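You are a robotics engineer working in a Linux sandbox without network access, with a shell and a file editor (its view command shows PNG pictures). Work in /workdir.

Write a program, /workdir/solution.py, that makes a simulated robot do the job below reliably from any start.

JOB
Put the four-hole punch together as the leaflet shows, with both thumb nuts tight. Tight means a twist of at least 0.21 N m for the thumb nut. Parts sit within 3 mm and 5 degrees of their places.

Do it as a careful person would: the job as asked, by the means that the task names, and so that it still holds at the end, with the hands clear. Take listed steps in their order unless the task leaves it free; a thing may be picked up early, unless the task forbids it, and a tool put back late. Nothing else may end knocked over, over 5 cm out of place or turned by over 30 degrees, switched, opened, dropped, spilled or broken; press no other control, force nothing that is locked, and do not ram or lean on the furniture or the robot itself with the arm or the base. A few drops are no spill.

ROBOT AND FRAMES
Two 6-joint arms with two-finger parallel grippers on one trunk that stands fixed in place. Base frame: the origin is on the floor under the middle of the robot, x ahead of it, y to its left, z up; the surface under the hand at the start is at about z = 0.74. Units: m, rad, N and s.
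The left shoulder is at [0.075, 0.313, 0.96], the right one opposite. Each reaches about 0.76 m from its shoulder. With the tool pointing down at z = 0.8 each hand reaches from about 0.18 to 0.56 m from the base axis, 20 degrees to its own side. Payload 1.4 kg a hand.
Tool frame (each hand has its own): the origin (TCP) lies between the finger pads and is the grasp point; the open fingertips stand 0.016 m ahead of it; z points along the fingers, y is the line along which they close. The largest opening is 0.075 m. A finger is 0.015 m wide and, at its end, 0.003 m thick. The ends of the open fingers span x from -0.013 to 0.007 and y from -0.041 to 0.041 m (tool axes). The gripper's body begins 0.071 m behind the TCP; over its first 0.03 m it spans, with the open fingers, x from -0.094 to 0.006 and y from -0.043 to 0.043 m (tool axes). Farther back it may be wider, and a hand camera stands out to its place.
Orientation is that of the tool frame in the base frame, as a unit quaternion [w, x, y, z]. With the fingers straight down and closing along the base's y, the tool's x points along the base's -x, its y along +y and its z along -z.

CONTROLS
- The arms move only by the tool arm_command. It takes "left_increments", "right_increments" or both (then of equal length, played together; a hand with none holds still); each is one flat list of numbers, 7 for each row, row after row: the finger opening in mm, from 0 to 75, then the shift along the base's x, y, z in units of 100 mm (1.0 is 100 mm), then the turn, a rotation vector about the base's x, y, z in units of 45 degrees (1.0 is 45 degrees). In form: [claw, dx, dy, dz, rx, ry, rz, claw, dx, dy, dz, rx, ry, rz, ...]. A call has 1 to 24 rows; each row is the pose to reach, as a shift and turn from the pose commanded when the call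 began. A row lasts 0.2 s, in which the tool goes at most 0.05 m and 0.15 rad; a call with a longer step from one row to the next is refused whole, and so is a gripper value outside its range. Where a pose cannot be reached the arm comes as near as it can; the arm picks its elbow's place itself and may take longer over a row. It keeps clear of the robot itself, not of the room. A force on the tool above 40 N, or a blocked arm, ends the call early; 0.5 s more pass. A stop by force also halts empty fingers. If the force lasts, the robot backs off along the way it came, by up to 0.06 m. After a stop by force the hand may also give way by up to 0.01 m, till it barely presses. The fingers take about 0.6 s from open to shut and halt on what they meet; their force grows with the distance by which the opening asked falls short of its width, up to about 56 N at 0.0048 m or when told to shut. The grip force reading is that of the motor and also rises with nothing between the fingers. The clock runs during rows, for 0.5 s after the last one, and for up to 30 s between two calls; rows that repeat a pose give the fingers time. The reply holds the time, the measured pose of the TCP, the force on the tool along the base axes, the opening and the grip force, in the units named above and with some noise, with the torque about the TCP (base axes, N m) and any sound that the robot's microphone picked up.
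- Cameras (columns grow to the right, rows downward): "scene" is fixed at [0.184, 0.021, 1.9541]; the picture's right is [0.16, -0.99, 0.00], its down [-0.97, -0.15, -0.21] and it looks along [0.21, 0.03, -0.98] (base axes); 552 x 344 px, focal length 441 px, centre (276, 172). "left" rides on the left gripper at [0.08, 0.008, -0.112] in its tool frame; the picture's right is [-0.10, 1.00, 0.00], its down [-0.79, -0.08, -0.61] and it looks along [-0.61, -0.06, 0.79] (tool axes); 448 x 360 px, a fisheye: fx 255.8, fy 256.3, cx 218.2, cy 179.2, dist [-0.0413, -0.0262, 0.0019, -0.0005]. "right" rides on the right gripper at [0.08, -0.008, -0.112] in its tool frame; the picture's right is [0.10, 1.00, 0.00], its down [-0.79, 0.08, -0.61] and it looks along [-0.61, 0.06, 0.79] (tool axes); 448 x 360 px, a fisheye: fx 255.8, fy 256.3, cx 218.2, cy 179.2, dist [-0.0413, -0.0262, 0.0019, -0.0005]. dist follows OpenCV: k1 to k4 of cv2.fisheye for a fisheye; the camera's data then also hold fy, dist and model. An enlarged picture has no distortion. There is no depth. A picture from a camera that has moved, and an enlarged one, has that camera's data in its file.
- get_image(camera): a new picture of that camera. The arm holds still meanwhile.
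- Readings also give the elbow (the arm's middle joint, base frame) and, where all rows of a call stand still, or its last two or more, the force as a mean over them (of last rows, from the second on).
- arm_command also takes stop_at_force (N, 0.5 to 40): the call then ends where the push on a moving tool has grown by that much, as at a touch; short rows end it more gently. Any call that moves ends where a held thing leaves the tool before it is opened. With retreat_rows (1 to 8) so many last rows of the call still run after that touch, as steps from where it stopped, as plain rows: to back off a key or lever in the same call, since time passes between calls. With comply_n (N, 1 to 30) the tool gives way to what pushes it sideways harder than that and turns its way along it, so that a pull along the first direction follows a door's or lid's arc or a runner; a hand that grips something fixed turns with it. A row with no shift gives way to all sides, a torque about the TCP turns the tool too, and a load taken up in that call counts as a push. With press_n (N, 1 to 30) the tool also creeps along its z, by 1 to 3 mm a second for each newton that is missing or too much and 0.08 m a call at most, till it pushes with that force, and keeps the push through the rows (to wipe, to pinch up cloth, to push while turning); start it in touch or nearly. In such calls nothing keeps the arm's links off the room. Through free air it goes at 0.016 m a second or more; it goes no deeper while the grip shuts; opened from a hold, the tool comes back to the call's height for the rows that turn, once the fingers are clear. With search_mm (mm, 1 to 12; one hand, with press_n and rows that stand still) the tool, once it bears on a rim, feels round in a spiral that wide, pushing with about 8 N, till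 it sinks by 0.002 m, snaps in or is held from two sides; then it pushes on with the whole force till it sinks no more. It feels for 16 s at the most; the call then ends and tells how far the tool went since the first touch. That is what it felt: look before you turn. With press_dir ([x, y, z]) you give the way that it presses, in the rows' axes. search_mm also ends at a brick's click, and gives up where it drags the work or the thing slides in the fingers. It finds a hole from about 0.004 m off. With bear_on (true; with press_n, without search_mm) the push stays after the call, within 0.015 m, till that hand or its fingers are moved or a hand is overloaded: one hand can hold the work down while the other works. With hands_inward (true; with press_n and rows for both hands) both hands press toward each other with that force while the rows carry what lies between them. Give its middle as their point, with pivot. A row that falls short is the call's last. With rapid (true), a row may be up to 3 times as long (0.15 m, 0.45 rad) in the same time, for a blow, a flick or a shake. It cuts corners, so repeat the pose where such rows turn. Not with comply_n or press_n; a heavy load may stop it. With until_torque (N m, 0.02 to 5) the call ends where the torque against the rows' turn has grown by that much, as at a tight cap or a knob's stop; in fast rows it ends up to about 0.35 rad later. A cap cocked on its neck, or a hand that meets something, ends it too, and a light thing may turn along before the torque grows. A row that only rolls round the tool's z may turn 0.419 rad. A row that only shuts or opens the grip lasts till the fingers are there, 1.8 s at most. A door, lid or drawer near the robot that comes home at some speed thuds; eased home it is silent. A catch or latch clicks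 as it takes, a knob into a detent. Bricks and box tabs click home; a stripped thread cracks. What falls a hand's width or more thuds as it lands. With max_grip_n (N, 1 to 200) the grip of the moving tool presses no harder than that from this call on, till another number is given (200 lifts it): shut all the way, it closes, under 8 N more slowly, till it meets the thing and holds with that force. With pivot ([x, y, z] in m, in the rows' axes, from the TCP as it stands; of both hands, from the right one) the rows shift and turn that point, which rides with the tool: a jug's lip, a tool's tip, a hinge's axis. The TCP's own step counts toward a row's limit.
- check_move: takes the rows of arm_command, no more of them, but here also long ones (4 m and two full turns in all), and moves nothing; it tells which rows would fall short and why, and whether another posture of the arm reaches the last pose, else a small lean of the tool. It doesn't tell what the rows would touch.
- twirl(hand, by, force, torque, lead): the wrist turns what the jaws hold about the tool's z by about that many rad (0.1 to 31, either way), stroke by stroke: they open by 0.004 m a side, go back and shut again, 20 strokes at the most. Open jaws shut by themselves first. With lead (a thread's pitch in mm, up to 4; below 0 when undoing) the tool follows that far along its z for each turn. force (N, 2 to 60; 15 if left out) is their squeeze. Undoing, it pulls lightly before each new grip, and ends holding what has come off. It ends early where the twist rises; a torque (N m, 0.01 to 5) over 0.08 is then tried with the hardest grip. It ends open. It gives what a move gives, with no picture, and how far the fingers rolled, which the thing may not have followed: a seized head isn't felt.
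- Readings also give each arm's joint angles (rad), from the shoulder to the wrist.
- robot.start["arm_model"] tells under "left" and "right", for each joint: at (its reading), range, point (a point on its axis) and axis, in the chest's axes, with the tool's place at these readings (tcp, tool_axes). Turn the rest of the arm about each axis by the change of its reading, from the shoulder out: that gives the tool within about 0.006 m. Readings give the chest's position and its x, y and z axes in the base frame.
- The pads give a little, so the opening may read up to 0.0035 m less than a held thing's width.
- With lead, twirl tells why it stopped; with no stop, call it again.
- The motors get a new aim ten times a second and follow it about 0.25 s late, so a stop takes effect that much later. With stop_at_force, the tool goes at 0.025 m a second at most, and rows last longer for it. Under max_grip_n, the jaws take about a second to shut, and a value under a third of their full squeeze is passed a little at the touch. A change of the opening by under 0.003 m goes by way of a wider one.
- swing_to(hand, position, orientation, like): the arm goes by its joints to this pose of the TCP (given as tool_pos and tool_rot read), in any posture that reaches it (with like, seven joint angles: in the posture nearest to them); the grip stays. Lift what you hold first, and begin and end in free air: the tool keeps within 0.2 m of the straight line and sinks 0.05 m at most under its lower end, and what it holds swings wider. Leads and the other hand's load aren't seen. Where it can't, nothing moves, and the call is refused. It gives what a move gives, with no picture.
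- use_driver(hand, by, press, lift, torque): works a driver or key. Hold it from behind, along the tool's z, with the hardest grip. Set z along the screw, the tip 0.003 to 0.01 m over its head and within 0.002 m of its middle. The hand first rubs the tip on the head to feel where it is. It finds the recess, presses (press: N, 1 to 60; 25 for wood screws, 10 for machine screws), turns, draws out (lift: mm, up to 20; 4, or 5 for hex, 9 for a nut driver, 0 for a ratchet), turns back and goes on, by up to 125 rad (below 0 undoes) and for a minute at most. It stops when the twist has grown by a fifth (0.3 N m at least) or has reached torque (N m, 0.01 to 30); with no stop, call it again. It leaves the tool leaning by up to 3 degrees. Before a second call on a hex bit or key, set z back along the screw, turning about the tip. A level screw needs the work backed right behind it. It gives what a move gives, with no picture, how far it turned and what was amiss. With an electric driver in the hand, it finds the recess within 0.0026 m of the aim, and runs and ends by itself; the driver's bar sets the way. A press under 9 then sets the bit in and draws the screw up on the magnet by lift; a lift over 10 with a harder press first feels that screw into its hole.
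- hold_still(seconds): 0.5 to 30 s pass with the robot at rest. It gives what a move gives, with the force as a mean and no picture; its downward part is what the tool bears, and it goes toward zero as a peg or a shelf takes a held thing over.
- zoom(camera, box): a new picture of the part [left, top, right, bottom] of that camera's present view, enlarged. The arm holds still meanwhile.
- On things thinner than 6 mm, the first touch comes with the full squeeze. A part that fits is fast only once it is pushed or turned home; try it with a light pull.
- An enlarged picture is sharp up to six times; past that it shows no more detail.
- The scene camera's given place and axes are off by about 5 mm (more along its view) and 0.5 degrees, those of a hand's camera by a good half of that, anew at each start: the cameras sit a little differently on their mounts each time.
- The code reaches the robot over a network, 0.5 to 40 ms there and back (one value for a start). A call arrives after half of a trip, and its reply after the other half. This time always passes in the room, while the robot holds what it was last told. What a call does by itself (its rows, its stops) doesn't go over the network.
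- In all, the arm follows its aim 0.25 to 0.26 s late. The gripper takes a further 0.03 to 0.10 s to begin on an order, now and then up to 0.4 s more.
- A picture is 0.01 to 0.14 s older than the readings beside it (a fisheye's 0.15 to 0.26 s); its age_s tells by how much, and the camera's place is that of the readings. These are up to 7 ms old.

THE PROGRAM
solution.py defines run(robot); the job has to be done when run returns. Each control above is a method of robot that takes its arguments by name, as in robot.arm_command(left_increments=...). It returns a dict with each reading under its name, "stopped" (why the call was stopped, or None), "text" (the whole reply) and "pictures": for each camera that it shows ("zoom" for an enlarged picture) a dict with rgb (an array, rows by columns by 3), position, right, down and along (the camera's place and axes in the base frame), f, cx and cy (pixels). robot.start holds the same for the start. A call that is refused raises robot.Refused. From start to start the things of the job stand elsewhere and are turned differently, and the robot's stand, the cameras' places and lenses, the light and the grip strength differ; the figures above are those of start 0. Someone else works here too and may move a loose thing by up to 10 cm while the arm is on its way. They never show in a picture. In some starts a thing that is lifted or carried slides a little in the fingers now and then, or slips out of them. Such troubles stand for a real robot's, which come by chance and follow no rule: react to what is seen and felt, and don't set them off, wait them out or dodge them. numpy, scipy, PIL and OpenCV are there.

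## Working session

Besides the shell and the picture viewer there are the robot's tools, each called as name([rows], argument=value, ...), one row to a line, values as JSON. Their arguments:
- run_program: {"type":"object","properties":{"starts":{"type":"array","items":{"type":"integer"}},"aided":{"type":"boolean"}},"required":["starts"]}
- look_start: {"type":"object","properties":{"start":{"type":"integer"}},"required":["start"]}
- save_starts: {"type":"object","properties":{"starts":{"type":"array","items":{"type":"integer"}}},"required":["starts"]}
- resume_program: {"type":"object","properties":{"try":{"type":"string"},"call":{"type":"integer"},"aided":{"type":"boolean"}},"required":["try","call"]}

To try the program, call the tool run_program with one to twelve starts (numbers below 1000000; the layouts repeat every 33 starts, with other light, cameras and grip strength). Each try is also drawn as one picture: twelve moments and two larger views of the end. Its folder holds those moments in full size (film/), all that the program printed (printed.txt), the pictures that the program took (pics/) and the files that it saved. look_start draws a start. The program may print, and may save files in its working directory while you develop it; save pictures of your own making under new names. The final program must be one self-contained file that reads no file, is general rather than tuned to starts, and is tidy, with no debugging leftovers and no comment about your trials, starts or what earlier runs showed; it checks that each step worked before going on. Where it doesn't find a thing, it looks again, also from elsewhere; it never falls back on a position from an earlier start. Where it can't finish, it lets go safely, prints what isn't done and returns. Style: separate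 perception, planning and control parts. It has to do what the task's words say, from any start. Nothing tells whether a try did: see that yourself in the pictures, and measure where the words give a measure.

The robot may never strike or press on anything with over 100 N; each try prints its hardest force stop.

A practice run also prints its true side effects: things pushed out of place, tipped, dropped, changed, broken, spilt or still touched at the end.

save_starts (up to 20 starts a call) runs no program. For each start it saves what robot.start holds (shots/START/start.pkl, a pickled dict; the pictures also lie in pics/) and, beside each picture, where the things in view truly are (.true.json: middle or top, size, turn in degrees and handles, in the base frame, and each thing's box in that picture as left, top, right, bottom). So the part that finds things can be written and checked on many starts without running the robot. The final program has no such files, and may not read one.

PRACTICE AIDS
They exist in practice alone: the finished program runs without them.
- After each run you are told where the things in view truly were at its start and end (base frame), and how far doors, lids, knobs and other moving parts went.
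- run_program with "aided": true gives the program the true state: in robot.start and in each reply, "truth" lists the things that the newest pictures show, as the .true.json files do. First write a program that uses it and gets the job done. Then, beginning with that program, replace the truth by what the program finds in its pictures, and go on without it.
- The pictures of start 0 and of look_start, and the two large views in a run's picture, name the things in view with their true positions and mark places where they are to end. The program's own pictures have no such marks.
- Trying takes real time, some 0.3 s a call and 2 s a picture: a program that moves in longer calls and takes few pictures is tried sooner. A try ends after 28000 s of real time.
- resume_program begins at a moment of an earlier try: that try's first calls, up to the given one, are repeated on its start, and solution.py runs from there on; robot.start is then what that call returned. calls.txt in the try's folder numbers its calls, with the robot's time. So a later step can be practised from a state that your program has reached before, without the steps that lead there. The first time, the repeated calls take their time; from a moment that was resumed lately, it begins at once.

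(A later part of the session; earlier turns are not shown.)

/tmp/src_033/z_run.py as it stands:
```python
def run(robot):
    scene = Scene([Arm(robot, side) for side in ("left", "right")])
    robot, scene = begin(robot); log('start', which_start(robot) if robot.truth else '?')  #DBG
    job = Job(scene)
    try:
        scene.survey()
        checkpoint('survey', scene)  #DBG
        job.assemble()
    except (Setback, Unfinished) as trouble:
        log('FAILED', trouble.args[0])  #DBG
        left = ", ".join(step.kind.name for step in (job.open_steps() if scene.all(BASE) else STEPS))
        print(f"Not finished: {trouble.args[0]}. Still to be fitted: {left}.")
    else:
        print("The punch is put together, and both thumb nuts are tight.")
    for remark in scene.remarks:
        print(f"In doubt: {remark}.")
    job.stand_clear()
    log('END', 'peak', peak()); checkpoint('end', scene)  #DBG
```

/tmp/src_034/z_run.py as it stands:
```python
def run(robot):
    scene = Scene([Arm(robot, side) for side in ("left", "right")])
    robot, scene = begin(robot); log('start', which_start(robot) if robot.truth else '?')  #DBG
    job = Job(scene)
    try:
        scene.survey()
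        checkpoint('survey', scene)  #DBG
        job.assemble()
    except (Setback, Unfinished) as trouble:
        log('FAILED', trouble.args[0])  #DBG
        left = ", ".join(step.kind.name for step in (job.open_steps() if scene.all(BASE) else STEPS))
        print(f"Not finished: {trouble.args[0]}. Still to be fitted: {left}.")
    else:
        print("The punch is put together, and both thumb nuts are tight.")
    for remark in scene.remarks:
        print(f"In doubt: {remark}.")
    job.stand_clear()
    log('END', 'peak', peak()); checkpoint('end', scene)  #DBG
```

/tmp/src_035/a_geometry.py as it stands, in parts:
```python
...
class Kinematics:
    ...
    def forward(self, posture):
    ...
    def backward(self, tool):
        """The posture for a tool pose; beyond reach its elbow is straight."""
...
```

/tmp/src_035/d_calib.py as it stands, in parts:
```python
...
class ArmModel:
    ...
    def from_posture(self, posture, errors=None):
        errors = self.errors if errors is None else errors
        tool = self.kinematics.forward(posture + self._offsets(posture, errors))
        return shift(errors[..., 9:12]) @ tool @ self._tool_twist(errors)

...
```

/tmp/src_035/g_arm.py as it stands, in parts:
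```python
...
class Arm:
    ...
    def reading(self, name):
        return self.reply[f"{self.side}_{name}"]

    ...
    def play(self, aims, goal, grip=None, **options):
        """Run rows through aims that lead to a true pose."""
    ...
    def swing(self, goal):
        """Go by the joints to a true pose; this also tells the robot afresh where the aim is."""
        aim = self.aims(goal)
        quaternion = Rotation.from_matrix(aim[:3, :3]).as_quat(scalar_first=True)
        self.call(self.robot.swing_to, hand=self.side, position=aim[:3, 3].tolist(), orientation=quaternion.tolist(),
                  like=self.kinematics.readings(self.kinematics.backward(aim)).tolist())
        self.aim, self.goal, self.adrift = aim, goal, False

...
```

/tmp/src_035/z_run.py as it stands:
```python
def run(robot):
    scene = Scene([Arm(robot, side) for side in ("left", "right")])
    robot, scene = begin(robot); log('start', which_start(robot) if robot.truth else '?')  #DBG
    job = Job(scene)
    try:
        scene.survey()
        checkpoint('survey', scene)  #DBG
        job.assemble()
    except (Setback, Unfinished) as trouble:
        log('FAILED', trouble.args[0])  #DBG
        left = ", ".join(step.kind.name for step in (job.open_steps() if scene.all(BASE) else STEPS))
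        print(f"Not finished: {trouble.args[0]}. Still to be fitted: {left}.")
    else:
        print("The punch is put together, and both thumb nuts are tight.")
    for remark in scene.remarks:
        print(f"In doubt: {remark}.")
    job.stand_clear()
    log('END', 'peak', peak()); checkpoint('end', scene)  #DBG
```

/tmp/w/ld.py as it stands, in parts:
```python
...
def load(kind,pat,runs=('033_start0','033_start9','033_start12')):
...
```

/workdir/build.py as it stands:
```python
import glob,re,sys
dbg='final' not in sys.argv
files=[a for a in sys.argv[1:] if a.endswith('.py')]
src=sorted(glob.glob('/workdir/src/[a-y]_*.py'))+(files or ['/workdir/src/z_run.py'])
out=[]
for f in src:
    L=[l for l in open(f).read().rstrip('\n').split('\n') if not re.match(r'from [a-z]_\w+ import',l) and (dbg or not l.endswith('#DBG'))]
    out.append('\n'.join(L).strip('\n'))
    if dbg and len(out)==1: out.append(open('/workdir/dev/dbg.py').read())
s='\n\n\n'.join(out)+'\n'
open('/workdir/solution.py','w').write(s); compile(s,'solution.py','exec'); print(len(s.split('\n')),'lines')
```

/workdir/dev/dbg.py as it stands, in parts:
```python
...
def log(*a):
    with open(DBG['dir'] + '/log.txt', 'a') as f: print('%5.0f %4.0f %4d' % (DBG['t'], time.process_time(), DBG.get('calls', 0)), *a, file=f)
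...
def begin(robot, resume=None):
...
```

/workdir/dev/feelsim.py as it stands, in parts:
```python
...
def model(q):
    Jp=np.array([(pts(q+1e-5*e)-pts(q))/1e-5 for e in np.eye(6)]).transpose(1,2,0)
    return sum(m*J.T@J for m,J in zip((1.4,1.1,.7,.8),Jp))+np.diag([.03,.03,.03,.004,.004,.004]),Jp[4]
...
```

run_program(starts=[0,1,2,3,6,7,10,11,14,16,17,19])

```text
start 0: the program ran to its end; ended at 179 s after 54 calls; force stops 0; side effects: none; picture: runs/037_start0/film.png
truly, at the start (base frame, m): punch base middle [0.465, 0.05, 0.773], turned -90.0 degrees; punch die middle [0.292, 0.477, 0.748], turned -42.0 degrees; return spring middle [0.594, 0.162, 0.753], turned 103.0 degrees; punch pin middle [0.56, -0.395, 0.75], turned -21.0 degrees; punch die middle [0.304, 0.423, 0.748], turned -148.0 degrees; return spring middle [0.526, 0.507, 0.753], turned -160.0 degrees; punch pin middle [0.491, -0.465, 0.764], turned 92.0 degrees; punch die middle [0.387, 0.388, 0.754], turned 25.0 degrees; return spring middle [0.477, 0.348, 0.753], turned 77.0 degrees; punch pin middle [0.482, -0.279, 0.755], turned 164.0 degrees; punch die middle [0.59, 0.12, 0.748], turned -156.0 degrees; return spring middle [0.643, 0.116, 0.753], turned -95.0 degrees; punch pin middle [0.662, -0.398, 0.764], turned -124.0 degrees; spacer collar middle [0.387, 0.497, 0.746], turned 69.0 degrees; spacer collar middle [0.69, 0.508, 0.746], turned -1.0 degrees; paper bed middle [0.457, 0.293, 0.749], turned 0.0 degrees
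truly, at the end (base frame, m): punch base middle [0.465, 0.05, 0.773], turned -90.0 degrees; punch die middle [0.292, 0.477, 0.748], turned -42.0 degrees; return spring middle [0.594, 0.162, 0.753], turned 103.0 degrees; punch pin middle [0.56, -0.395, 0.75], turned -21.0 degrees; punch die middle [0.304, 0.423, 0.748], turned -148.0 degrees; return spring middle [0.526, 0.507, 0.753], turned -160.0 degrees; punch pin middle [0.491, -0.465, 0.764], turned 92.0 degrees; punch die middle [0.387, 0.388, 0.754], turned 25.0 degrees; return spring middle [0.477, 0.348, 0.753], turned 77.0 degrees; punch pin middle [0.482, -0.279, 0.755], turned 164.0 degrees; punch die middle [0.59, 0.12, 0.748], turned -156.0 degrees; return spring middle [0.643, 0.116, 0.753], turned -95.0 degrees; punch pin middle [0.662, -0.398, 0.764], turned -124.0 degrees; spacer collar middle [0.387, 0.497, 0.746], turned 69.0 degrees; spacer collar middle [0.69, 0.508, 0.746], turned -1.0 degrees; paper bed middle [0.457, 0.293, 0.749], turned 0.0 degrees

start 1: the program ran to its end; ended at 179 s after 54 calls; force stops 0; side effects: none; picture: runs/037_start1/film.png
truly, at the start (base frame, m): punch base middle [0.354, -0.172, 0.773], turned 148.0 degrees; punch die middle [0.256, 0.3, 0.748], turned 76.0 degrees; return spring middle [0.182, 0.227, 0.753], turned 17.0 degrees; punch pin middle [0.243, -0.608, 0.764], turned 157.0 degrees; punch die middle [0.454, 0.368, 0.748], turned -40.0 degrees; return spring middle [0.356, 0.148, 0.753], turned -13.0 degrees; punch pin middle [0.641, -0.49, 0.764], turned -162.0 degrees; punch die middle [0.572, -0.005, 0.748], turned -18.0 degrees; return spring middle [0.642, 0.32, 0.753], turned 117.0 degrees; punch pin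 middle [0.517, -0.447, 0.764], turned -43.0 degrees; punch die middle [0.413, 0.347, 0.748], turned -123.0 degrees; return spring middle [0.536, 0.14, 0.753], turned -6.0 degrees; punch pin middle [0.565, -0.255, 0.764], turned 174.0 degrees; spacer collar middle [0.398, 0.138, 0.746], turned 1.0 degrees; spacer collar middle [0.414, 0.016, 0.746], turned 59.0 degrees; paper bed middle [0.365, 0.08, 0.749], turned 1.0 degrees
truly, at the end (base frame, m): punch base middle [0.354, -0.172, 0.773], turned 148.0 degrees; punch die middle [0.256, 0.3, 0.748], turned 76.0 degrees; return spring middle [0.182, 0.227, 0.753], turned 17.0 degrees; punch pin middle [0.243, -0.608, 0.764], turned 157.0 degrees; punch die middle [0.454, 0.368, 0.748], turned -40.0 degrees; return spring middle [0.356, 0.148, 0.753], turned -13.0 degrees; punch pin middle [0.641, -0.49, 0.764], turned -162.0 degrees; punch die middle [0.572, -0.005, 0.748], turned -18.0 degrees; return spring middle [0.642, 0.32, 0.753], turned 117.0 degrees; punch pin middle [0.517, -0.447, 0.764], turned -43.0 degrees; punch die middle [0.413, 0.347, 0.748], turned -123.0 degrees; return spring middle [0.536, 0.14, 0.753], turned -6.0 degrees; punch pin middle [0.565, -0.255, 0.764], turned 174.0 degrees; spacer collar middle [0.398, 0.138, 0.746], turned 1.0 degrees; spacer collar middle [0.414, 0.016, 0.746], turned 59.0 degrees; paper bed middle [0.365, 0.08, 0.749], turned 1.0 degrees

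start 2: the program ran to its end; ended at 179 s after 54 calls; force stops 0; side effects: none; picture: runs/037_start2/film.png
truly, at the start (base frame, m): punch base middle [0.448, -0.031, 0.773], turned -89.0 degrees; punch die middle [0.297, 0.164, 0.748], turned 160.0 degrees; return spring middle [0.4, 0.413, 0.753], turned -120.0 degrees; punch pin middle [0.676, -0.468, 0.764], turned 160.0 degrees; punch die middle [0.327, 0.107, 0.748], turned 92.0 degrees; return spring middle [0.368, 0.299, 0.759], turned -149.0 degrees; punch pin middle [0.238, -0.393, 0.764], turned -7.0 degrees; punch die middle [0.251, -0.031, 0.748], turned -80.0 degrees; return spring middle [0.691, 0.322, 0.753], turned 2.0 degrees; punch pin middle [0.538, -0.197, 0.764], turned -102.0 degrees; punch die middle [0.401, 0.342, 0.749], turned -178.0 degrees; return spring middle [0.306, 0.058, 0.753], turned -130.0 degrees; punch pin middle [0.646, -0.368, 0.764], turned -82.0 degrees; spacer collar middle [0.356, 0.421, 0.746], turned -91.0 degrees; spacer collar middle [0.59, 0.238, 0.746], turned 69.0 degrees; paper bed middle [0.575, 0.009, 0.749], turned -84.0 degrees
truly, at the end (base frame, m): punch base middle [0.448, -0.031, 0.773], turned -89.0 degrees; punch die middle [0.297, 0.164, 0.748], turned 160.0 degrees; return spring middle [0.4, 0.413, 0.753], turned -120.0 degrees; punch pin middle [0.676, -0.468, 0.764], turned 160.0 degrees; punch die middle [0.327, 0.107, 0.748], turned 92.0 degrees; return spring middle [0.368, 0.299, 0.759], turned -149.0 degrees; punch pin middle [0.238, -0.393, 0.764], turned -7.0 degrees; punch die middle [0.251, -0.031, 0.748], turned -80.0 degrees; return spring middle [0.691, 0.322, 0.753], turned 2.0 degrees; punch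 pin middle [0.538, -0.197, 0.764], turned -102.0 degrees; punch die middle [0.401, 0.342, 0.749], turned -178.0 degrees; return spring middle [0.306, 0.058, 0.753], turned -130.0 degrees; punch pin middle [0.646, -0.368, 0.764], turned -82.0 degrees; spacer collar middle [0.356, 0.421, 0.746], turned -91.0 degrees; spacer collar middle [0.59, 0.238, 0.746], turned 69.0 degrees; paper bed middle [0.575, 0.009, 0.749], turned -84.0 degrees

start 3: the program ran to its end; ended at 180 s after 54 calls; force stops 0; side effects: none; picture: runs/037_start3/film.png
truly, at the start (base frame, m): punch base middle [0.418, 0.022, 0.773], turned -91.0 degrees; punch die middle [0.268, 0.283, 0.748], turned -147.0 degrees; return spring middle [0.269, 0.465, 0.753], turned -128.0 degrees; punch pin middle [0.502, -0.118, 0.764], turned -119.0 degrees; punch die middle [0.317, 0.083, 0.748], turned 50.0 degrees; return spring middle [0.274, 0.039, 0.753], turned 124.0 degrees; punch pin middle [0.427, -0.451, 0.764], turned -55.0 degrees; punch die middle [0.665, 0.244, 0.748], turned -163.0 degrees; return spring middle [0.348, 0.342, 0.759], turned 177.0 degrees; punch pin middle [0.363, -0.408, 0.77], turned 139.0 degrees; punch die middle [0.488, 0.29, 0.748], turned -36.0 degrees; return spring middle [0.611, 0.238, 0.753], turned -164.0 degrees; punch pin middle [0.53, -0.081, 0.764], turned -113.0 degrees; spacer collar middle [0.522, 0.126, 0.746], turned -121.0 degrees; spacer collar middle [0.346, 0.253, 0.746], turned 35.0 degrees; paper bed middle [0.553, 0.508, 0.749], turned -170.0 degrees
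truly, at the end (base frame, m): punch base middle [0.418, 0.022, 0.773], turned -91.0 degrees; punch die middle [0.268, 0.283, 0.748], turned -147.0 degrees; return spring middle [0.269, 0.465, 0.753], turned -128.0 degrees; punch pin middle [0.502, -0.118, 0.764], turned -119.0 degrees; punch die middle [0.317, 0.083, 0.748], turned 50.0 degrees; return spring middle [0.274, 0.039, 0.753], turned 124.0 degrees; punch pin middle [0.427, -0.451, 0.764], turned -55.0 degrees; punch die middle [0.665, 0.244, 0.748], turned -163.0 degrees; return spring middle [0.348, 0.342, 0.759], turned 177.0 degrees; punch pin middle [0.363, -0.408, 0.77], turned 139.0 degrees; punch die middle [0.488, 0.29, 0.748], turned -36.0 degrees; return spring middle [0.611, 0.238, 0.753], turned -164.0 degrees; punch pin middle [0.53, -0.081, 0.764], turned -113.0 degrees; spacer collar middle [0.522, 0.126, 0.746], turned -121.0 degrees; spacer collar middle [0.346, 0.253, 0.746], turned 35.0 degrees; paper bed middle [0.553, 0.508, 0.749], turned -170.0 degrees

start 6: the program ran to its end; ended at 179 s after 54 calls; force stops 0; side effects: none; picture: runs/037_start6/film.png
truly, at the start (base frame, m): punch base middle [0.454, 0.027, 0.773], turned 81.0 degrees; punch die middle [0.394, 0.427, 0.748], turned -32.0 degrees; return spring middle [0.564, 0.274, 0.753], turned 70.0 degrees; punch pin middle [0.437, -0.548, 0.764], turned -51.0 degrees; punch die middle [0.496, 0.429, 0.748], turned -78.0 degrees; return spring middle [0.23, 0.466, 0.753], turned -111.0 degrees; punch pin middle [0.616, -0.298, 0.764], turned -112.0 degrees; return spring middle [0.554, 0.11, 0.753], turned -176.0 degrees; punch pin middle [0.383, -0.489, 0.77], turned -119.0 degrees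; punch die middle [0.418, 0.468, 0.748], turned -84.0 degrees; return spring middle [0.206, 0.299, 0.753], turned -108.0 degrees; punch pin middle [0.667, -0.305, 0.764], turned 12.0 degrees; spacer collar middle [0.395, 0.379, 0.746], turned -50.0 degrees; spacer collar middle [0.338, 0.424, 0.746], turned 29.0 degrees; paper bed middle [0.221, 0.003, 0.749], turned -96.0 degrees; guide bar middle [0.389, -0.259, 0.748], turned 6.0 degrees
truly, at the end (base frame, m): punch base middle [0.454, 0.027, 0.773], turned 81.0 degrees; punch die middle [0.394, 0.427, 0.748], turned -32.0 degrees; return spring middle [0.564, 0.274, 0.753], turned 70.0 degrees; punch pin middle [0.437, -0.548, 0.764], turned -51.0 degrees; punch die middle [0.496, 0.429, 0.748], turned -78.0 degrees; return spring middle [0.23, 0.466, 0.753], turned -111.0 degrees; punch pin middle [0.616, -0.298, 0.764], turned -112.0 degrees; return spring middle [0.554, 0.11, 0.753], turned -176.0 degrees; punch pin middle [0.383, -0.489, 0.77], turned -119.0 degrees; punch die middle [0.418, 0.468, 0.748], turned -84.0 degrees; return spring middle [0.206, 0.299, 0.753], turned -108.0 degrees; punch pin middle [0.667, -0.305, 0.764], turned 12.0 degrees; spacer collar middle [0.395, 0.379, 0.746], turned -50.0 degrees; spacer collar middle [0.338, 0.424, 0.746], turned 29.0 degrees; paper bed middle [0.221, 0.003, 0.749], turned -96.0 degrees; guide bar middle [0.389, -0.259, 0.748], turned 6.0 degrees

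start 7: the program ran to its end; ended at 179 s after 54 calls; force stops 0; side effects: none; picture: runs/037_start7/film.png
truly, at the start (base frame, m): punch base middle [0.486, 0.045, 0.773], turned -83.0 degrees; punch die middle [0.595, 0.223, 0.748], turned -70.0 degrees; return spring middle [0.511, 0.542, 0.753], turned 135.0 degrees; punch pin middle [0.762, -0.244, 0.764], turned 107.0 degrees; punch die middle [0.616, 0.051, 0.748], turned -55.0 degrees; return spring middle [0.369, 0.151, 0.753], turned 57.0 degrees; punch pin middle [0.717, -0.323, 0.764], turned -98.0 degrees; punch die middle [0.651, 0.466, 0.748], turned 56.0 degrees; return spring middle [0.388, 0.381, 0.759], turned -149.0 degrees; punch pin middle [0.66, -0.336, 0.764], turned -76.0 degrees; punch die middle [0.401, 0.552, 0.748], turned 179.0 degrees; return spring middle [0.503, 0.347, 0.753], turned -125.0 degrees; punch pin middle [0.399, -0.399, 0.77], turned 74.0 degrees; spacer collar middle [0.306, 0.378, 0.746], turned 159.0 degrees; spacer collar middle [0.305, 0.115, 0.746], turned -9.0 degrees; paper bed middle [0.485, 0.287, 0.749], turned 1.0 degrees
truly, at the end (base frame, m): punch base middle [0.486, 0.045, 0.773], turned -83.0 degrees; punch die middle [0.595, 0.223, 0.748], turned -70.0 degrees; return spring middle [0.511, 0.542, 0.753], turned 135.0 degrees; punch pin middle [0.762, -0.244, 0.764], turned 107.0 degrees; punch die middle [0.616, 0.051, 0.748], turned -55.0 degrees; return spring middle [0.369, 0.151, 0.753], turned 57.0 degrees; punch pin middle [0.717, -0.323, 0.764], turned -98.0 degrees; punch die middle [0.651, 0.466, 0.748], turned 56.0 degrees; return spring middle [0.388, 0.381, 0.759], turned -149.0 degrees; punch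 pin middle [0.66, -0.336, 0.764], turned -76.0 degrees; punch die middle [0.401, 0.552, 0.748], turned 179.0 degrees; return spring middle [0.503, 0.347, 0.753], turned -125.0 degrees; punch pin middle [0.399, -0.399, 0.77], turned 74.0 degrees; spacer collar middle [0.306, 0.378, 0.746], turned 159.0 degrees; spacer collar middle [0.305, 0.115, 0.746], turned -9.0 degrees; paper bed middle [0.485, 0.287, 0.749], turned 1.0 degrees

start 10: the program ran to its end; ended at 181 s after 54 calls; force stops 0; side effects: none; picture: runs/037_start10/film.png
truly, at the start (base frame, m): punch base middle [0.365, 0.05, 0.773], turned -90.0 degrees; punch die middle [0.235, 0.1, 0.748], turned 72.0 degrees; return spring middle [0.368, 0.481, 0.753], turned -153.0 degrees; punch pin middle [0.498, -0.038, 0.764], turned 47.0 degrees; punch die middle [0.621, 0.384, 0.748], turned 5.0 degrees; return spring middle [0.205, 0.456, 0.753], turned -150.0 degrees; punch pin middle [0.579, -0.323, 0.764], turned 40.0 degrees; punch die middle [0.361, 0.411, 0.754], turned -99.0 degrees; return spring middle [0.567, 0.355, 0.753], turned 8.0 degrees; punch pin middle [0.228, -0.414, 0.764], turned 93.0 degrees; punch die middle [0.529, 0.008, 0.748], turned 106.0 degrees; return spring middle [0.45, 0.082, 0.753], turned -93.0 degrees; punch pin middle [0.275, -0.404, 0.764], turned 18.0 degrees; spacer collar middle [0.411, 0.514, 0.746], turned 176.0 degrees; spacer collar middle [0.328, 0.533, 0.746], turned 31.0 degrees; paper bed middle [0.368, 0.295, 0.749], turned 0.0 degrees
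truly, at the end (base frame, m): punch base middle [0.365, 0.05, 0.773], turned -90.0 degrees; punch die middle [0.235, 0.1, 0.748], turned 72.0 degrees; return spring middle [0.368, 0.481, 0.753], turned -153.0 degrees; punch pin middle [0.498, -0.038, 0.764], turned 47.0 degrees; punch die middle [0.621, 0.384, 0.748], turned 5.0 degrees; return spring middle [0.205, 0.456, 0.753], turned -150.0 degrees; punch pin middle [0.579, -0.323, 0.764], turned 40.0 degrees; punch die middle [0.361, 0.411, 0.754], turned -99.0 degrees; return spring middle [0.567, 0.355, 0.753], turned 8.0 degrees; punch pin middle [0.228, -0.414, 0.764], turned 93.0 degrees; punch die middle [0.529, 0.008, 0.748], turned 106.0 degrees; return spring middle [0.45, 0.082, 0.753], turned -93.0 degrees; punch pin middle [0.275, -0.404, 0.764], turned 18.0 degrees; spacer collar middle [0.411, 0.514, 0.746], turned 176.0 degrees; spacer collar middle [0.328, 0.533, 0.746], turned 31.0 degrees; paper bed middle [0.368, 0.295, 0.749], turned 0.0 degrees

start 11: the program ran to its end; ended at 179 s after 54 calls; force stops 0; side effects: none; picture: runs/037_start11/film.png
truly, at the start (base frame, m): punch base middle [0.47, -0.155, 0.773], turned -88.0 degrees; punch die middle [0.674, 0.256, 0.748], turned -16.0 degrees; return spring middle [0.324, 0.286, 0.753], turned 72.0 degrees; punch pin middle [0.741, -0.444, 0.764], turned 69.0 degrees; punch die middle [0.373, -0.092, 0.748], turned -56.0 degrees; return spring middle [0.704, 0.154, 0.753], turned -49.0 degrees; punch pin middle [0.356, -0.187, 0.764], turned 139.0 degrees; punch die middle [0.314, 0.021, 0.748], turned -40.0 degrees; punch pin middle [0.669, -0.392, 0.764], turned 16.0 degrees; punch die middle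 [0.292, -0.051, 0.748], turned -176.0 degrees; return spring middle [0.406, 0.144, 0.753], turned 96.0 degrees; punch pin middle [0.484, -0.613, 0.764], turned -50.0 degrees; spacer collar middle [0.326, 0.151, 0.746], turned 114.0 degrees; spacer collar middle [0.581, 0.323, 0.746], turned 22.0 degrees; paper bed middle [0.48, 0.088, 0.749], turned 0.0 degrees; guide bar middle [0.441, -0.391, 0.748], turned 0.0 degrees
truly, at the end (base frame, m): punch base middle [0.47, -0.155, 0.773], turned -88.0 degrees; punch die middle [0.674, 0.256, 0.748], turned -16.0 degrees; return spring middle [0.324, 0.286, 0.753], turned 72.0 degrees; punch pin middle [0.741, -0.444, 0.764], turned 69.0 degrees; punch die middle [0.373, -0.092, 0.748], turned -56.0 degrees; return spring middle [0.704, 0.154, 0.753], turned -49.0 degrees; punch pin middle [0.356, -0.187, 0.764], turned 139.0 degrees; punch die middle [0.314, 0.021, 0.748], turned -40.0 degrees; punch pin middle [0.669, -0.392, 0.764], turned 16.0 degrees; punch die middle [0.292, -0.051, 0.748], turned -176.0 degrees; return spring middle [0.406, 0.144, 0.753], turned 96.0 degrees; punch pin middle [0.484, -0.613, 0.764], turned -50.0 degrees; spacer collar middle [0.326, 0.151, 0.746], turned 114.0 degrees; spacer collar middle [0.581, 0.323, 0.746], turned 22.0 degrees; paper bed middle [0.48, 0.088, 0.749], turned 0.0 degrees; guide bar middle [0.441, -0.391, 0.748], turned 0.0 degrees

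start 14: the program crashed; ended at 168 s after 52 calls; force stops 0; side effects: none; picture: runs/037_start14/film.png
truly, at the start (base frame, m): punch base middle [0.371, 0.055, 0.773], turned -92.0 degrees; punch die middle [0.234, 0.359, 0.748], turned -70.0 degrees; return spring middle [0.454, 0.183, 0.753], turned 2.0 degrees; punch pin middle [0.445, -0.395, 0.77], turned -11.0 degrees; punch die middle [0.512, 0.11, 0.748], turned -169.0 degrees; return spring middle [0.18, 0.438, 0.753], turned -101.0 degrees; punch pin middle [0.511, -0.259, 0.764], turned 116.0 degrees; punch die middle [0.499, 0.22, 0.748], turned -163.0 degrees; return spring middle [0.652, 0.41, 0.753], turned 145.0 degrees; punch pin middle [0.51, -0.034, 0.764], turned 90.0 degrees; punch die middle [0.441, 0.342, 0.748], turned -122.0 degrees; return spring middle [0.23, 0.418, 0.753], turned -71.0 degrees; punch pin middle [0.323, -0.448, 0.764], turned -78.0 degrees; spacer collar middle [0.258, 0.116, 0.746], turned 17.0 degrees; spacer collar middle [0.362, 0.494, 0.746], turned -66.0 degrees; paper bed middle [0.38, 0.288, 0.749], turned 0.0 degrees
truly, at the end (base frame, m): punch base middle [0.371, 0.055, 0.773], turned -92.0 degrees; punch die middle [0.234, 0.359, 0.748], turned -70.0 degrees; return spring middle [0.454, 0.183, 0.753], turned 2.0 degrees; punch pin middle [0.445, -0.395, 0.77], turned -11.0 degrees; punch die middle [0.512, 0.11, 0.748], turned -169.0 degrees; return spring middle [0.18, 0.438, 0.753], turned -101.0 degrees; punch pin middle [0.511, -0.259, 0.764], turned 116.0 degrees; punch die middle [0.499, 0.22, 0.748], turned -163.0 degrees; return spring middle [0.652, 0.41, 0.753], turned 145.0 degrees; punch pin middle [0.51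, -0.034, 0.764], turned 90.0 degrees; punch die middle [0.441, 0.342, 0.748], turned -122.0 degrees; return spring middle [0.23, 0.418, 0.753], turned -71.0 degrees; punch pin middle [0.323, -0.448, 0.764], turned -78.0 degrees; spacer collar middle [0.258, 0.116, 0.746], turned 17.0 degrees; spacer collar middle [0.362, 0.494, 0.746], turned -66.0 degrees; paper bed middle [0.38, 0.288, 0.749], turned 0.0 degrees
Traceback (most recent call last):
  File "solution.py", line 3185, in run
    go('d%.3f' % amp, [0.5 * d, d, d, 0.5 * d] + list(np.outer(rock, arm.DITHER)) + [z, z])
    ~~^^^^^^^^^^^^^^^^^^^^^^^^^^^^^^^^^^^^^^^^^^^^^^^^^^^^^^^^^^^^^^^^^^^^^^^^^^^^^^^^^^^^^
  File "solution.py", line 3179, in go
    arm.play(k.forward(P + np.array(offs)), tool); rec[name] = k.backward(arm.read) - P
    ~~~~~~~~^^^^^^^^^^^^^^^^^^^^^^^^^^^^^^^^^^^^^
  File "solution.py", line 2145, in play
    self.call(self.robot.arm_command, **{f"{self.side}_increments": rows.ravel().tolist()}, **options)
    ~~~~~~~~~^^^^^^^^^^^^^^^^^^^^^^^^^^^^^^^^^^^^^^^^^^^^^^^^^^^^^^^^^^^^^^^^^^^^^^^^^^^^^^^^^^^^^^^^^
  File "solution.py", line 2136, in call
    raise Stopped(f"the {self.side} arm was stopped: {self.reply['stopped'] or 'a pose is out of reach'}")
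<run_path>.Stopped: the right arm was stopped: a pose is out of reach

start 16: the program ran to its end; ended at 180 s after 54 calls; force stops 0; side effects: none; picture: runs/037_start16/film.png
truly, at the start (base frame, m): punch base middle [0.378, -0.216, 0.773], turned 170.0 degrees; punch die middle [0.337, 0.167, 0.75], turned -173.0 degrees; return spring middle [0.201, -0.094, 0.753], turned 8.0 degrees; punch pin middle [0.249, -0.439, 0.764], turned 5.0 degrees; punch die middle [0.604, 0.083, 0.748], turned 129.0 degrees; return spring middle [0.27, -0.076, 0.753], turned -13.0 degrees; punch pin middle [0.46, -0.351, 0.764], turned 156.0 degrees; punch die middle [0.337, 0.212, 0.748], turned -122.0 degrees; return spring middle [0.563, 0.027, 0.753], turned 177.0 degrees; punch pin middle [0.638, -0.629, 0.764], turned -89.0 degrees; punch die middle [0.367, -0.088, 0.748], turned -111.0 degrees; return spring middle [0.537, -0.11, 0.753], turned -71.0 degrees; punch pin middle [0.294, -0.657, 0.77], turned -174.0 degrees; spacer collar middle [0.439, 0.223, 0.746], turned -47.0 degrees; spacer collar middle [0.185, 0.1, 0.746], turned 155.0 degrees; paper bed middle [0.348, -0.012, 0.749], turned 1.0 degrees
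truly, at the end (base frame, m): punch base middle [0.378, -0.216, 0.773], turned 170.0 degrees; punch die middle [0.337, 0.167, 0.75], turned -173.0 degrees; return spring middle [0.201, -0.094, 0.753], turned 8.0 degrees; punch pin middle [0.249, -0.439, 0.764], turned 5.0 degrees; punch die middle [0.604, 0.083, 0.748], turned 129.0 degrees; return spring middle [0.27, -0.076, 0.753], turned -13.0 degrees; punch pin middle [0.46, -0.351, 0.764], turned 156.0 degrees; punch die middle [0.337, 0.212, 0.748], turned -122.0 degrees; return spring middle [0.563, 0.027, 0.753], turned 177.0 degrees; punch pin middle [0.638, -0.629, 0.764], turned -89.0 degrees; punch die middle [0.367, -0.088, 0.748], turned -111.0 degrees; return spring middle [0.537, -0.11, 0.753], turned -71.0 degrees; punch pin middle [0.294, -0.657, 0.77], turned -174.0 degrees; spacer collar middle [0.439, 0.223, 0.746], turned -47.0 degrees; spacer collar middle [0.185, 0.1, 0.746], turned 155.0 degrees; paper bed middle [0.348, -0.012, 0.749], turned 1.0 degrees

start 17: the program crashed; ended at 80 s after 26 calls; force stops 0; side effects: none; picture: runs/037_start17/film.png
truly, at the start (base frame, m): punch base middle [0.346, 0.054, 0.773], turned -98.0 degrees; punch die middle [0.612, 0.347, 0.748], turned -118.0 degrees; return spring middle [0.483, 0.345, 0.753], turned -110.0 degrees; punch pin middle [0.352, -0.377, 0.77], turned -126.0 degrees; punch die middle [0.319, 0.535, 0.748], turned -172.0 degrees; return spring middle [0.485, 0.557, 0.753], turned -133.0 degrees; punch pin middle [0.477, -0.324, 0.77], turned -175.0 degrees; punch die middle [0.458, 0.095, 0.748], turned 65.0 degrees; return spring middle [0.597, 0.134, 0.753], turned -17.0 degrees; punch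 pin middle [0.316, -0.436, 0.764], turned -106.0 degrees; punch die middle [0.605, 0.094, 0.748], turned -39.0 degrees; return spring middle [0.319, 0.483, 0.753], turned -151.0 degrees; punch pin middle [0.55, -0.404, 0.764], turned -60.0 degrees; spacer collar middle [0.785, 0.346, 0.746], turned -164.0 degrees; spacer collar middle [0.713, 0.364, 0.746], turned -26.0 degrees; paper bed middle [0.452, 0.289, 0.749], turned 0.0 degrees
truly, at the end (base frame, m): punch base middle [0.346, 0.054, 0.773], turned -98.0 degrees; punch die middle [0.612, 0.347, 0.748], turned -118.0 degrees; return spring middle [0.483, 0.345, 0.753], turned -110.0 degrees; punch pin middle [0.352, -0.377, 0.77], turned -126.0 degrees; punch die middle [0.319, 0.535, 0.748], turned -172.0 degrees; return spring middle [0.485, 0.557, 0.753], turned -133.0 degrees; punch pin middle [0.477, -0.324, 0.77], turned -175.0 degrees; punch die middle [0.458, 0.095, 0.748], turned 65.0 degrees; return spring middle [0.597, 0.134, 0.753], turned -17.0 degrees; punch pin middle [0.316, -0.436, 0.764], turned -106.0 degrees; punch die middle [0.605, 0.094, 0.748], turned -39.0 degrees; return spring middle [0.319, 0.483, 0.753], turned -151.0 degrees; punch pin middle [0.55, -0.404, 0.764], turned -60.0 degrees; spacer collar middle [0.785, 0.346, 0.746], turned -164.0 degrees; spacer collar middle [0.713, 0.364, 0.746], turned -26.0 degrees; paper bed middle [0.452, 0.289, 0.749], turned 0.0 degrees
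Traceback (most recent call last):
  File "solution.py", line 3185, in run
    go('d%.3f' % amp, [0.5 * d, d, d, 0.5 * d] + list(np.outer(rock, arm.DITHER)) + [z, z])
    ~~^^^^^^^^^^^^^^^^^^^^^^^^^^^^^^^^^^^^^^^^^^^^^^^^^^^^^^^^^^^^^^^^^^^^^^^^^^^^^^^^^^^^^
  File "solution.py", line 3179, in go
    arm.play(k.forward(P + np.array(offs)), tool); rec[name] = k.backward(arm.read) - P
    ~~~~~~~~^^^^^^^^^^^^^^^^^^^^^^^^^^^^^^^^^^^^^
  File "solution.py", line 2145, in play
    self.call(self.robot.arm_command, **{f"{self.side}_increments": rows.ravel().tolist()}, **options)
    ~~~~~~~~~^^^^^^^^^^^^^^^^^^^^^^^^^^^^^^^^^^^^^^^^^^^^^^^^^^^^^^^^^^^^^^^^^^^^^^^^^^^^^^^^^^^^^^^^^
  File "solution.py", line 2136, in call
    raise Stopped(f"the {self.side} arm was stopped: {self.reply['stopped'] or 'a pose is out of reach'}")
<run_path>.Stopped: the left arm was stopped: a pose is out of reach

start 19: the program ran to its end; ended at 180 s after 54 calls; force stops 0; side effects: none; picture: runs/037_start19/film.png
truly, at the start (base frame, m): punch base middle [0.47, 0.044, 0.773], turned -91.0 degrees; punch die middle [0.723, 0.35, 0.748], turned 168.0 degrees; return spring middle [0.458, 0.514, 0.753], turned -47.0 degrees; punch pin middle [0.622, -0.257, 0.764], turned -87.0 degrees; punch die middle [0.438, 0.348, 0.748], turned 69.0 degrees; return spring middle [0.324, 0.437, 0.753], turned -165.0 degrees; punch pin middle [0.545, 0.046, 0.764], turned -109.0 degrees; punch die middle [0.328, 0.032, 0.748], turned 86.0 degrees; return spring middle [0.391, 0.406, 0.759], turned 19.0 degrees; punch pin middle [0.557, -0.055, 0.764], turned 146.0 degrees; punch die middle [0.494, 0.425, 0.754], turned 170.0 degrees; return spring middle [0.283, 0.175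, 0.753], turned -90.0 degrees; punch pin middle [0.615, -0.327, 0.764], turned -159.0 degrees; spacer collar middle [0.597, 0.349, 0.746], turned -149.0 degrees; spacer collar middle [0.598, 0.147, 0.746], turned -17.0 degrees; paper bed middle [0.48, 0.288, 0.749], turned 0.0 degrees
truly, at the end (base frame, m): punch base middle [0.47, 0.044, 0.773], turned -91.0 degrees; punch die middle [0.723, 0.35, 0.748], turned 168.0 degrees; return spring middle [0.458, 0.514, 0.753], turned -47.0 degrees; punch pin middle [0.622, -0.257, 0.764], turned -87.0 degrees; punch die middle [0.438, 0.348, 0.748], turned 69.0 degrees; return spring middle [0.324, 0.437, 0.753], turned -165.0 degrees; punch pin middle [0.545, 0.046, 0.764], turned -109.0 degrees; punch die middle [0.328, 0.032, 0.748], turned 86.0 degrees; return spring middle [0.391, 0.406, 0.759], turned 19.0 degrees; punch pin middle [0.557, -0.055, 0.764], turned 146.0 degrees; punch die middle [0.494, 0.425, 0.754], turned 170.0 degrees; return spring middle [0.283, 0.175, 0.753], turned -90.0 degrees; punch pin middle [0.615, -0.327, 0.764], turned -159.0 degrees; spacer collar middle [0.597, 0.349, 0.746], turned -149.0 degrees; spacer collar middle [0.598, 0.147, 0.746], turned -17.0 degrees; paper bed middle [0.48, 0.288, 0.749], turned 0.0 degrees
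```

```bash
cd /workdir; cat > /tmp/w/fr.py <<'EOF'
import pickle,glob,numpy as np
np.set_printoptions(precision=0,suppress=True,linewidth=220,formatter={'float':lambda v:'%4.0f'%v})
S=np.sign([0.6,0.7,-0.8,1,0.8,0.8])
for f in sorted(glob.glob('/workdir/runs/037_start*/dbg/fric.pkl')):
    D=pickle.load(open(f,'rb'))
    for side in ('left','right'):
        R=[r for r in D if r['side']==side]
        sl=np.array([(r['plus']-r['minus'])/2*S for r in R])*1e3; b=np.array([(r['plus']+r['minus'])/2 for r in R])*1e3
        d1=np.array([r['d0.015'] for r in R])*1e3; d2=np.array([r['d0.030'] for r in R])*1e3
        print(f.split('/')[3][4:].ljust(8),side[0],'slack',sl.mean(0),'sd',sl.std(0),'bias',b.mean(0),'sd',b.std(0),'d15',np.sqrt((d1**2).mean(0)),'d30',np.sqrt((d2**2).mean(0)))
D=pickle.load(open('/workdir/runs/037_start10/dbg/fric.pkl','rb'))
for r in D: print(r['side'][0],r['P']*100,r['plus']*1e3,r['minus']*1e3,r['d0.015']*1e3,r['d0.030']*1e3)
EOF
python3 /tmp/w/fr.py
```

```text
start0   l slack [   3    6    4    4    5    3] sd [   2    4    5    2    0    1] bias [  -0    2   -4   -9   -0    1] sd [   1    1    5   25    2    2] d15 [   1    7    9   28    1    2] d30 [   3    3   10   29    2    3]
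start0   r slack [   3    2   -3    1    5    3] sd [   1    3    5    4    1    1] bias [   1    2   -2    3   -0   -0] sd [   1   10   21   11    1    2] d15 [   1    3   10    7    1    3] d30 [   2    3    9    6    3    2]
start1   l slack [   2    5    4    4    4    5] sd [   0    1    7    2    1    1] bias [  -0    0    1  -11   -1    0] sd [   0    2    3   24    1    2] d15 [   1    3   12   24    1    1] d30 [   0    3    5   23    1    2]
start1   r slack [   3    3    0    3    4    3] sd [   1    4    7    3    1    1] bias [  -0   -1    5  -16    0    1] sd [   1    3    7   32    1    1] d15 [   2    3   12   35    2    3] d30 [   1    7   12   34    1    2]
start10  l slack [   2    7    7    5    6    4] sd [   2    3    6    3    1    1] bias [  -1   -0    4   -2    0    0] sd [   1    6    9    5    2    1] d15 [   1    8   18    9    1    2] d30 [   2    3    8    6    2    3]
start10  r slack [   2    3    2    5    5    3] sd [   1    2    7    2    2    2] bias [   0   -1    5  -20    1    1] sd [   1    3    5   35    1    2] d15 [   1    2    7   42    3    2] d30 [   2    8   14   39    2    1]
start11  l slack [   3    4    0    2    7    6] sd [   0    4    9    5    1    1] bias [   0    0    2  -10   -1   -0] sd [   1    3    4   22    1    1] d15 [   2    4   10   23    2    2] d30 [   2    4    8   26    3    2]
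start11  r slack [   2    5    5    3    5    5] sd [   1    2    7    2    1    1] bias [  -0   -1    6  -11    0   -0] sd [   1    4   10   22    1    2] d15 [   2    3    3   26    2    3] d30 [   1    2    8   25    2    2]
start16  l slack [   3    4    3    3    5    3] sd [   1    4    5    3    1    2] bias [   0   -0    3   -1   -1    0] sd [   1    3    6    3    3    1] d15 [   1    4   11    6    2    2] d30 [   2    2    6    4    2    3]
start16  r slack [   2    6    2    4    5    5] sd [   1    2    3    2    1    2] bias [   0   -1    4  -25   -0    1] sd [   1    3    5   48    1    1] d15 [   1    6   16   52    1    2] d30 [   2    4   11   51    2    1]
start19  l slack [   3    1   -3   -1    4    5] sd [   1    7   15    9    1    1] bias [  -0   -3    9   -4    0    1] sd [   0    6   11    6    1    2] d15 [   2    6   10    6    2    3] d30 [   1   12   26   15    3    2]
start19  r slack [   3    3   -0    3    4    3] sd [   1    4    8    5    1    1] bias [   0   -2    8   -8   -0    0] sd [   1    4    8   12    1    1] d15 [   1    5    6   12    2    1] d30 [   2    6   13   13    2    2]
start2   l slack [   2    3   -3    2    5    4] sd [   1    3    7    5    1    1] bias [  -0    2   -0   -4    2    0] sd [   1    2    3   11    1    1] d15 [   1    3    5   12    2    2] d30 [   1    2    6   11    1    2]
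start2   r slack [   2    1   -4    2    4    5] sd [   1    6   13    4    1    1] bias [  -1    2   -0   -5    1    0] sd [   1    1    1   10    1    1] d15 [   1    2    5   13    1    2] d30 [   1    2    7   13    2    2]
start3   l slack [   2    5    5    5    6    3] sd [   1    3    2    1    1    2] bias [  -0   -3    9   -5    0    0] sd [   1    5   11    7    1    2] d15 [   2    1    3    3    1    1] d30 [   2    2    5    4    2    3]
start3   r slack [   3    4    1    2    6    4] sd [   1    3    3    3    1    1] bias [  -0   -1    1   -8   -0   -1] sd [   1    1    6   10    1    1] d15 [   1    8   11   18    1    1] d30 [   1    4   12   14    2    2]
start6   l slack [   2    6    7    6    5    5] sd [   0    2    3    2    2    2] bias [  -0    0    4   -2   -0   -0] sd [   1    3    5    3    2    3] d15 [   2    5    3    3    1    2] d30 [   1    6   14    7    1    3]
start6   r slack [   3    2   -2    1    4    5] sd [   1    5   11    7    1    1] bias [  -0    1    0    1   -1   -0] sd [   1    3    2    1    1    1] d15 [   1    2   11    5    2    1] d30 [   2    4   13    7    1    1]
start7   l slack [   2    4    1    4    7    6] sd [   1    4    4    2    1    1] bias [  -0    1    2  -55   -0    1] sd [   1    3    3  100    1    2] d15 [   2    3    7  118    2    4] d30 [   1    4    7  114    1    3]
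start7   r slack [   2    6    6    5    4    4] sd [   1    3    5    2    2    1] bias [  -0    0    1   -0    0   -0] sd [   1    4    8    5    1    3] d15 [   2    5   18   10    3    3] d30 [   1    4    7    5    1    2]
l [ 105   27  120  143    0   35] [  -1   11   -7    6    9    7] [  -2   -1    3   -5   -4   -5] [   1    3   -2   -1   -1   -1] [  -0   -0    9   -6    3   -0]
l [  38   19  158  114   -0   52] [   3   10   -7    5    3    3] [  -5   -4    5   -6   -8   -1] [  -1   -1    2    1   -0    1] [   3   -3    5   -5   -2   -5]
l [ -35   65   90  128   -8  -85] [   0    5    1    1    9    1] [  -2    3   -5    1   -6   -5] [  -1   -3    9   -3    2   -1] [  -3    4   -1    0   -0    2]
l [ -30   97   34  130    9   29] [  -0    9   -5    6    7    6] [  -1  -14   19   -7   -8   -4] [   2   11  -23   11   -2   -0] [   1    5   -9    5   -0   -3]
l [  27   97   32  153    0   83] [   5   -3    7   -3    3    2] [  -2  -18   35  -20   -6   -2] [   0  -15   31  -16   -0    3] [  -1   -3   12   -9   -2   -1]
r [-105   27  120  143   -0  -35] [   2    4   -3    7    9    6] [  -3    3   -3   -2   -5   -4] [  -0   -2    5   -1   -2    1] [   5    1   -1   -1   -3   -1]
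r [ -38   19  158  114   -0  -52] [   0    1    4    2    7    6] [  -0   -4    4   -4   -4   -2] [  -2   -0    3   -1   -4   -1] [   0    1    9   -7    1   -0]
r [  35   65   90  128    8   85] [   3    5    5   -2    5    5] [  -3   -3    4   -6   -4   -5] [  -1   -1   -5   -0    3   -5] [  -0   -4    8   -1   -2   -0]
r [  30   97   34  130   -9  -29] [   1    3  -10    2    7    4] [  -3  -10   21  -16   -6   -0] [   0    2   13   -3   -3   -0] [   1    2    8   -2   -3   -1]
r [ -27   97   32  153   -0  -83] [   5   -4   19  -87    0   -2] [  -2   -7    9  -94   -1   -3] [  -1   -2    0  -93    0    0] [   0  -18   27  -87   -1   -3]
```

```bash
cd /workdir; cat > /tmp/w/fr2.py <<'EOF'
import pickle,glob,numpy as np,re,os
np.set_printoptions(precision=0,suppress=True,linewidth=220,formatter={'float':lambda v:'%4.0f'%v})
for f in sorted(glob.glob('/workdir/runs/037_start*/dbg/fric.pkl')):
    D=pickle.load(open(f,'rb')); s=f.split('/')[3][4:]
    L=[g for g in glob.glob('/workdir/runs/03[45]_%s/log.txt'%s)]
    E=[l.split('errors')[1].strip()[:48] for l in open(L[0]) if ' errors ' in l] if L else ['','']
    for i,side in enumerate(('left','right')):
        R=[r for r in D if r['side']==side]
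        print(s.ljust(8),side[0],'p1',(R[0]['P'][3]+np.array([R[0]['plus'][3],R[0]['minus'][3]]))*1e3,'p5 aim',R[4]['P'][3:4]*1e3,'got',(R[4]['P'][3]+np.array([R[4][k][3] for k in ('plus','minus','d0.015','d0.030')]))*1e3,E[i])
EOF
python3 /tmp/w/fr2.py; python3 - <<'EOF'
import pickle
S=pickle.load(open('/workdir/shots/0/start.pkl','rb')) 
print(S['arm_model']['left']['range'], S['arm_model']['left']['at'])
EOF
grep -h -i "reply" runs/037_start7/log.txt runs/037_start14/log.txt | head
```

```text
start0   l p1 [1438 1426] p5 aim [1531] got [1474 1473 1469 1467] [  3.3  -1.6   0.8  48.7  -3.2 -42.3  25.2  15.3
start0   r p1 [1443 1429] p5 aim [1531] got [1514 1524 1520 1523] [ -3.6  -0.9   1.4 -33.5  15.1  -4.9  31.1  13.7
start1   l p1 [1439 1431] p5 aim [1531] got [1476 1469 1477 1480] [  0.    2.1   7.2  29.3   2.   53.5  16.4  12.6
start1   r p1 [1437 1435] p5 aim [1531] got [1449 1452 1454 1456] [-0.4 -2.1  9.1 42.5 14.8 16.9 12.9 14.2 18.5 14
start10  l p1 [1439 1429] p5 aim [1531] got [1528 1510 1514 1522] [  5.1  -0.1  -0.1 -36.9 -11.   -4.2  18.6  13.5
start10  r p1 [1440 1431] p5 aim [1531] got [1444 1437 1438 1444] [-5.7  0.5 -1.4 56.5 14.  75.8 21.1 15.1 17.2 14
start11  l p1 [1438 1430] p5 aim [1531] got [1479 1475 1481 1473] [ -3.2   8.4   6.6  28.3  13.9 -46.7  20.9  13.2
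start11  r p1 [1440 1424] p5 aim [1531] got [1478 1475 1473 1475] [  3.3  -6.7   1.3  51.2 -12.   42.2  23.5  16. 
start16  l p1 [1439 1428] p5 aim [1531] got [1533 1525 1542 1526] [  7.2   4.2  -1.6 -49.9 -45.9  53.7  26.2  13.1
start16  r p1 [1441 1427] p5 aim [1531] got [1410 1408 1416 1417] [-7.1  2.4  6.8 52.9 41.8 87.  23.1 17.2 19.4 14
start19  l p1 [1437 1432] p5 aim [1531] got [1522 1511 1536 1502] 
start19  r p1 [1440 1426] p5 aim [1531] got [1503 1495 1505 1501] 
start2   l p1 [1441 1430] p5 aim [1531] got [1507 1504 1504 1507] [ -1.6   4.5   5.3  26.   33.4 -24.1  14.3   9.6
start2   r p1 [1444 1427] p5 aim [1531] got [1501 1510 1502 1503] [ 1.  -2.7  6.5 25.8  7.9  8.8 25.6 13.  16.7  8
start3   l p1 [1441 1428] p5 aim [1531] got [1518 1510 1530 1526] [ 1.9  6.7 -1.6 19.4 16.1 11.1 17.1 14.5 16.6  3
start3   r p1 [1430 1426] p5 aim [1531] got [1501 1505 1495 1501] [-2.8 -7.3  9.  30.5 30.  53.1 23.5 14.4 17.7 11
start6   l p1 [1440 1421] p5 aim [1531] got [1538 1529 1537 1515] [  3.9   7.7   1.3 -24.9   3.4  -6.7  13.1  10.4
start6   r p1 [1441 1427] p5 aim [1531] got [1519 1543 1520 1529] [-4.6  3.6  6.  -2.6 40.6 -3.2 18.  12.4 14.8  5
start7   l p1 [1441 1428] p5 aim [1531] got [1280 1271 1270 1277] [  1.6  -1.4  -0.7 114.1  -8.7  32.3  27.9  18.8
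start7   r p1 [1441 1427] p5 aim [1531] got [1545 1529 1509 1538] [ -0.7  -3.    2.1 -44.9 -16.4   2.8  31.5  12.8
[[-2.58309, 3.01942], [-1.53589, 2.05949], [0.0, 0.0], [0.03491, 3.05433], [-1.53589, 1.53589], [0.03491, 3.10669], [-2.05949, 2.05949]] [-0.71611, 0.40614, 0.0, 1.40551, 1.31772, 1.58825, -0.71541]
  168    2   52   reply arm_command ['right hand out of reach, approached as far as the arm can: row 2 (row 2: joint 4 at its end (1 is at the shoulder); short by 0.009 m and 0.035 rad)']grep: runs/037_start7/log.txt: No such file or directory
```

```bash
cd /workdir; cat > exp/wl.py <<'EOF'
def run(robot):
    robot, scene = begin(robot)
    np.set_printoptions(precision=0, suppress=True, linewidth=220)
    for arm in scene.arms: arm.swing(arm.rest)
    for arm in scene.arms:
        k = arm.kinematics; o = arm.outward
        for P in ((0.27, 0.97, 0.33, 1.15, 0, 0.83), (0.27, 0.97, 0.33, 1.15, 0, 0), (0.27, 0.6, 0.9, 1.15, 0, 0.83), (0.27, 0.6, 0.9, 1.15, 0, -1.5)):
            P = np.array(P) * [o, 1, 1, 1, 1, o]
            arm.swing(arm.model.from_posture(P)); log(arm.side, 'at', P * 1e3, (k.backward(arm.read) - P) * 1e3)
            for w in (1.3, 1.4, 1.5, 1.3):
                Q = P.copy(); Q[3] = w
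                arm.play(k.forward(np.array([(P + Q) / 2, Q, Q, Q])), arm.goal); P = Q
                log('   w', w, (k.backward(arm.read) - Q) * 1e3, arm.reading('moment'), arm.reading('wrist_force'))
        Q = np.array([0.27 * o, 0.97, 0.33, 1.53, 0, 0.83 * o])
        arm.swing(arm.model.from_posture(Q)); log(' swing 1.53', (k.backward(arm.read) - Q) * 1e3)
        arm.swing(arm.rest)
EOF
python3 build.py exp/wl.py
```

```text
3184 lines
```

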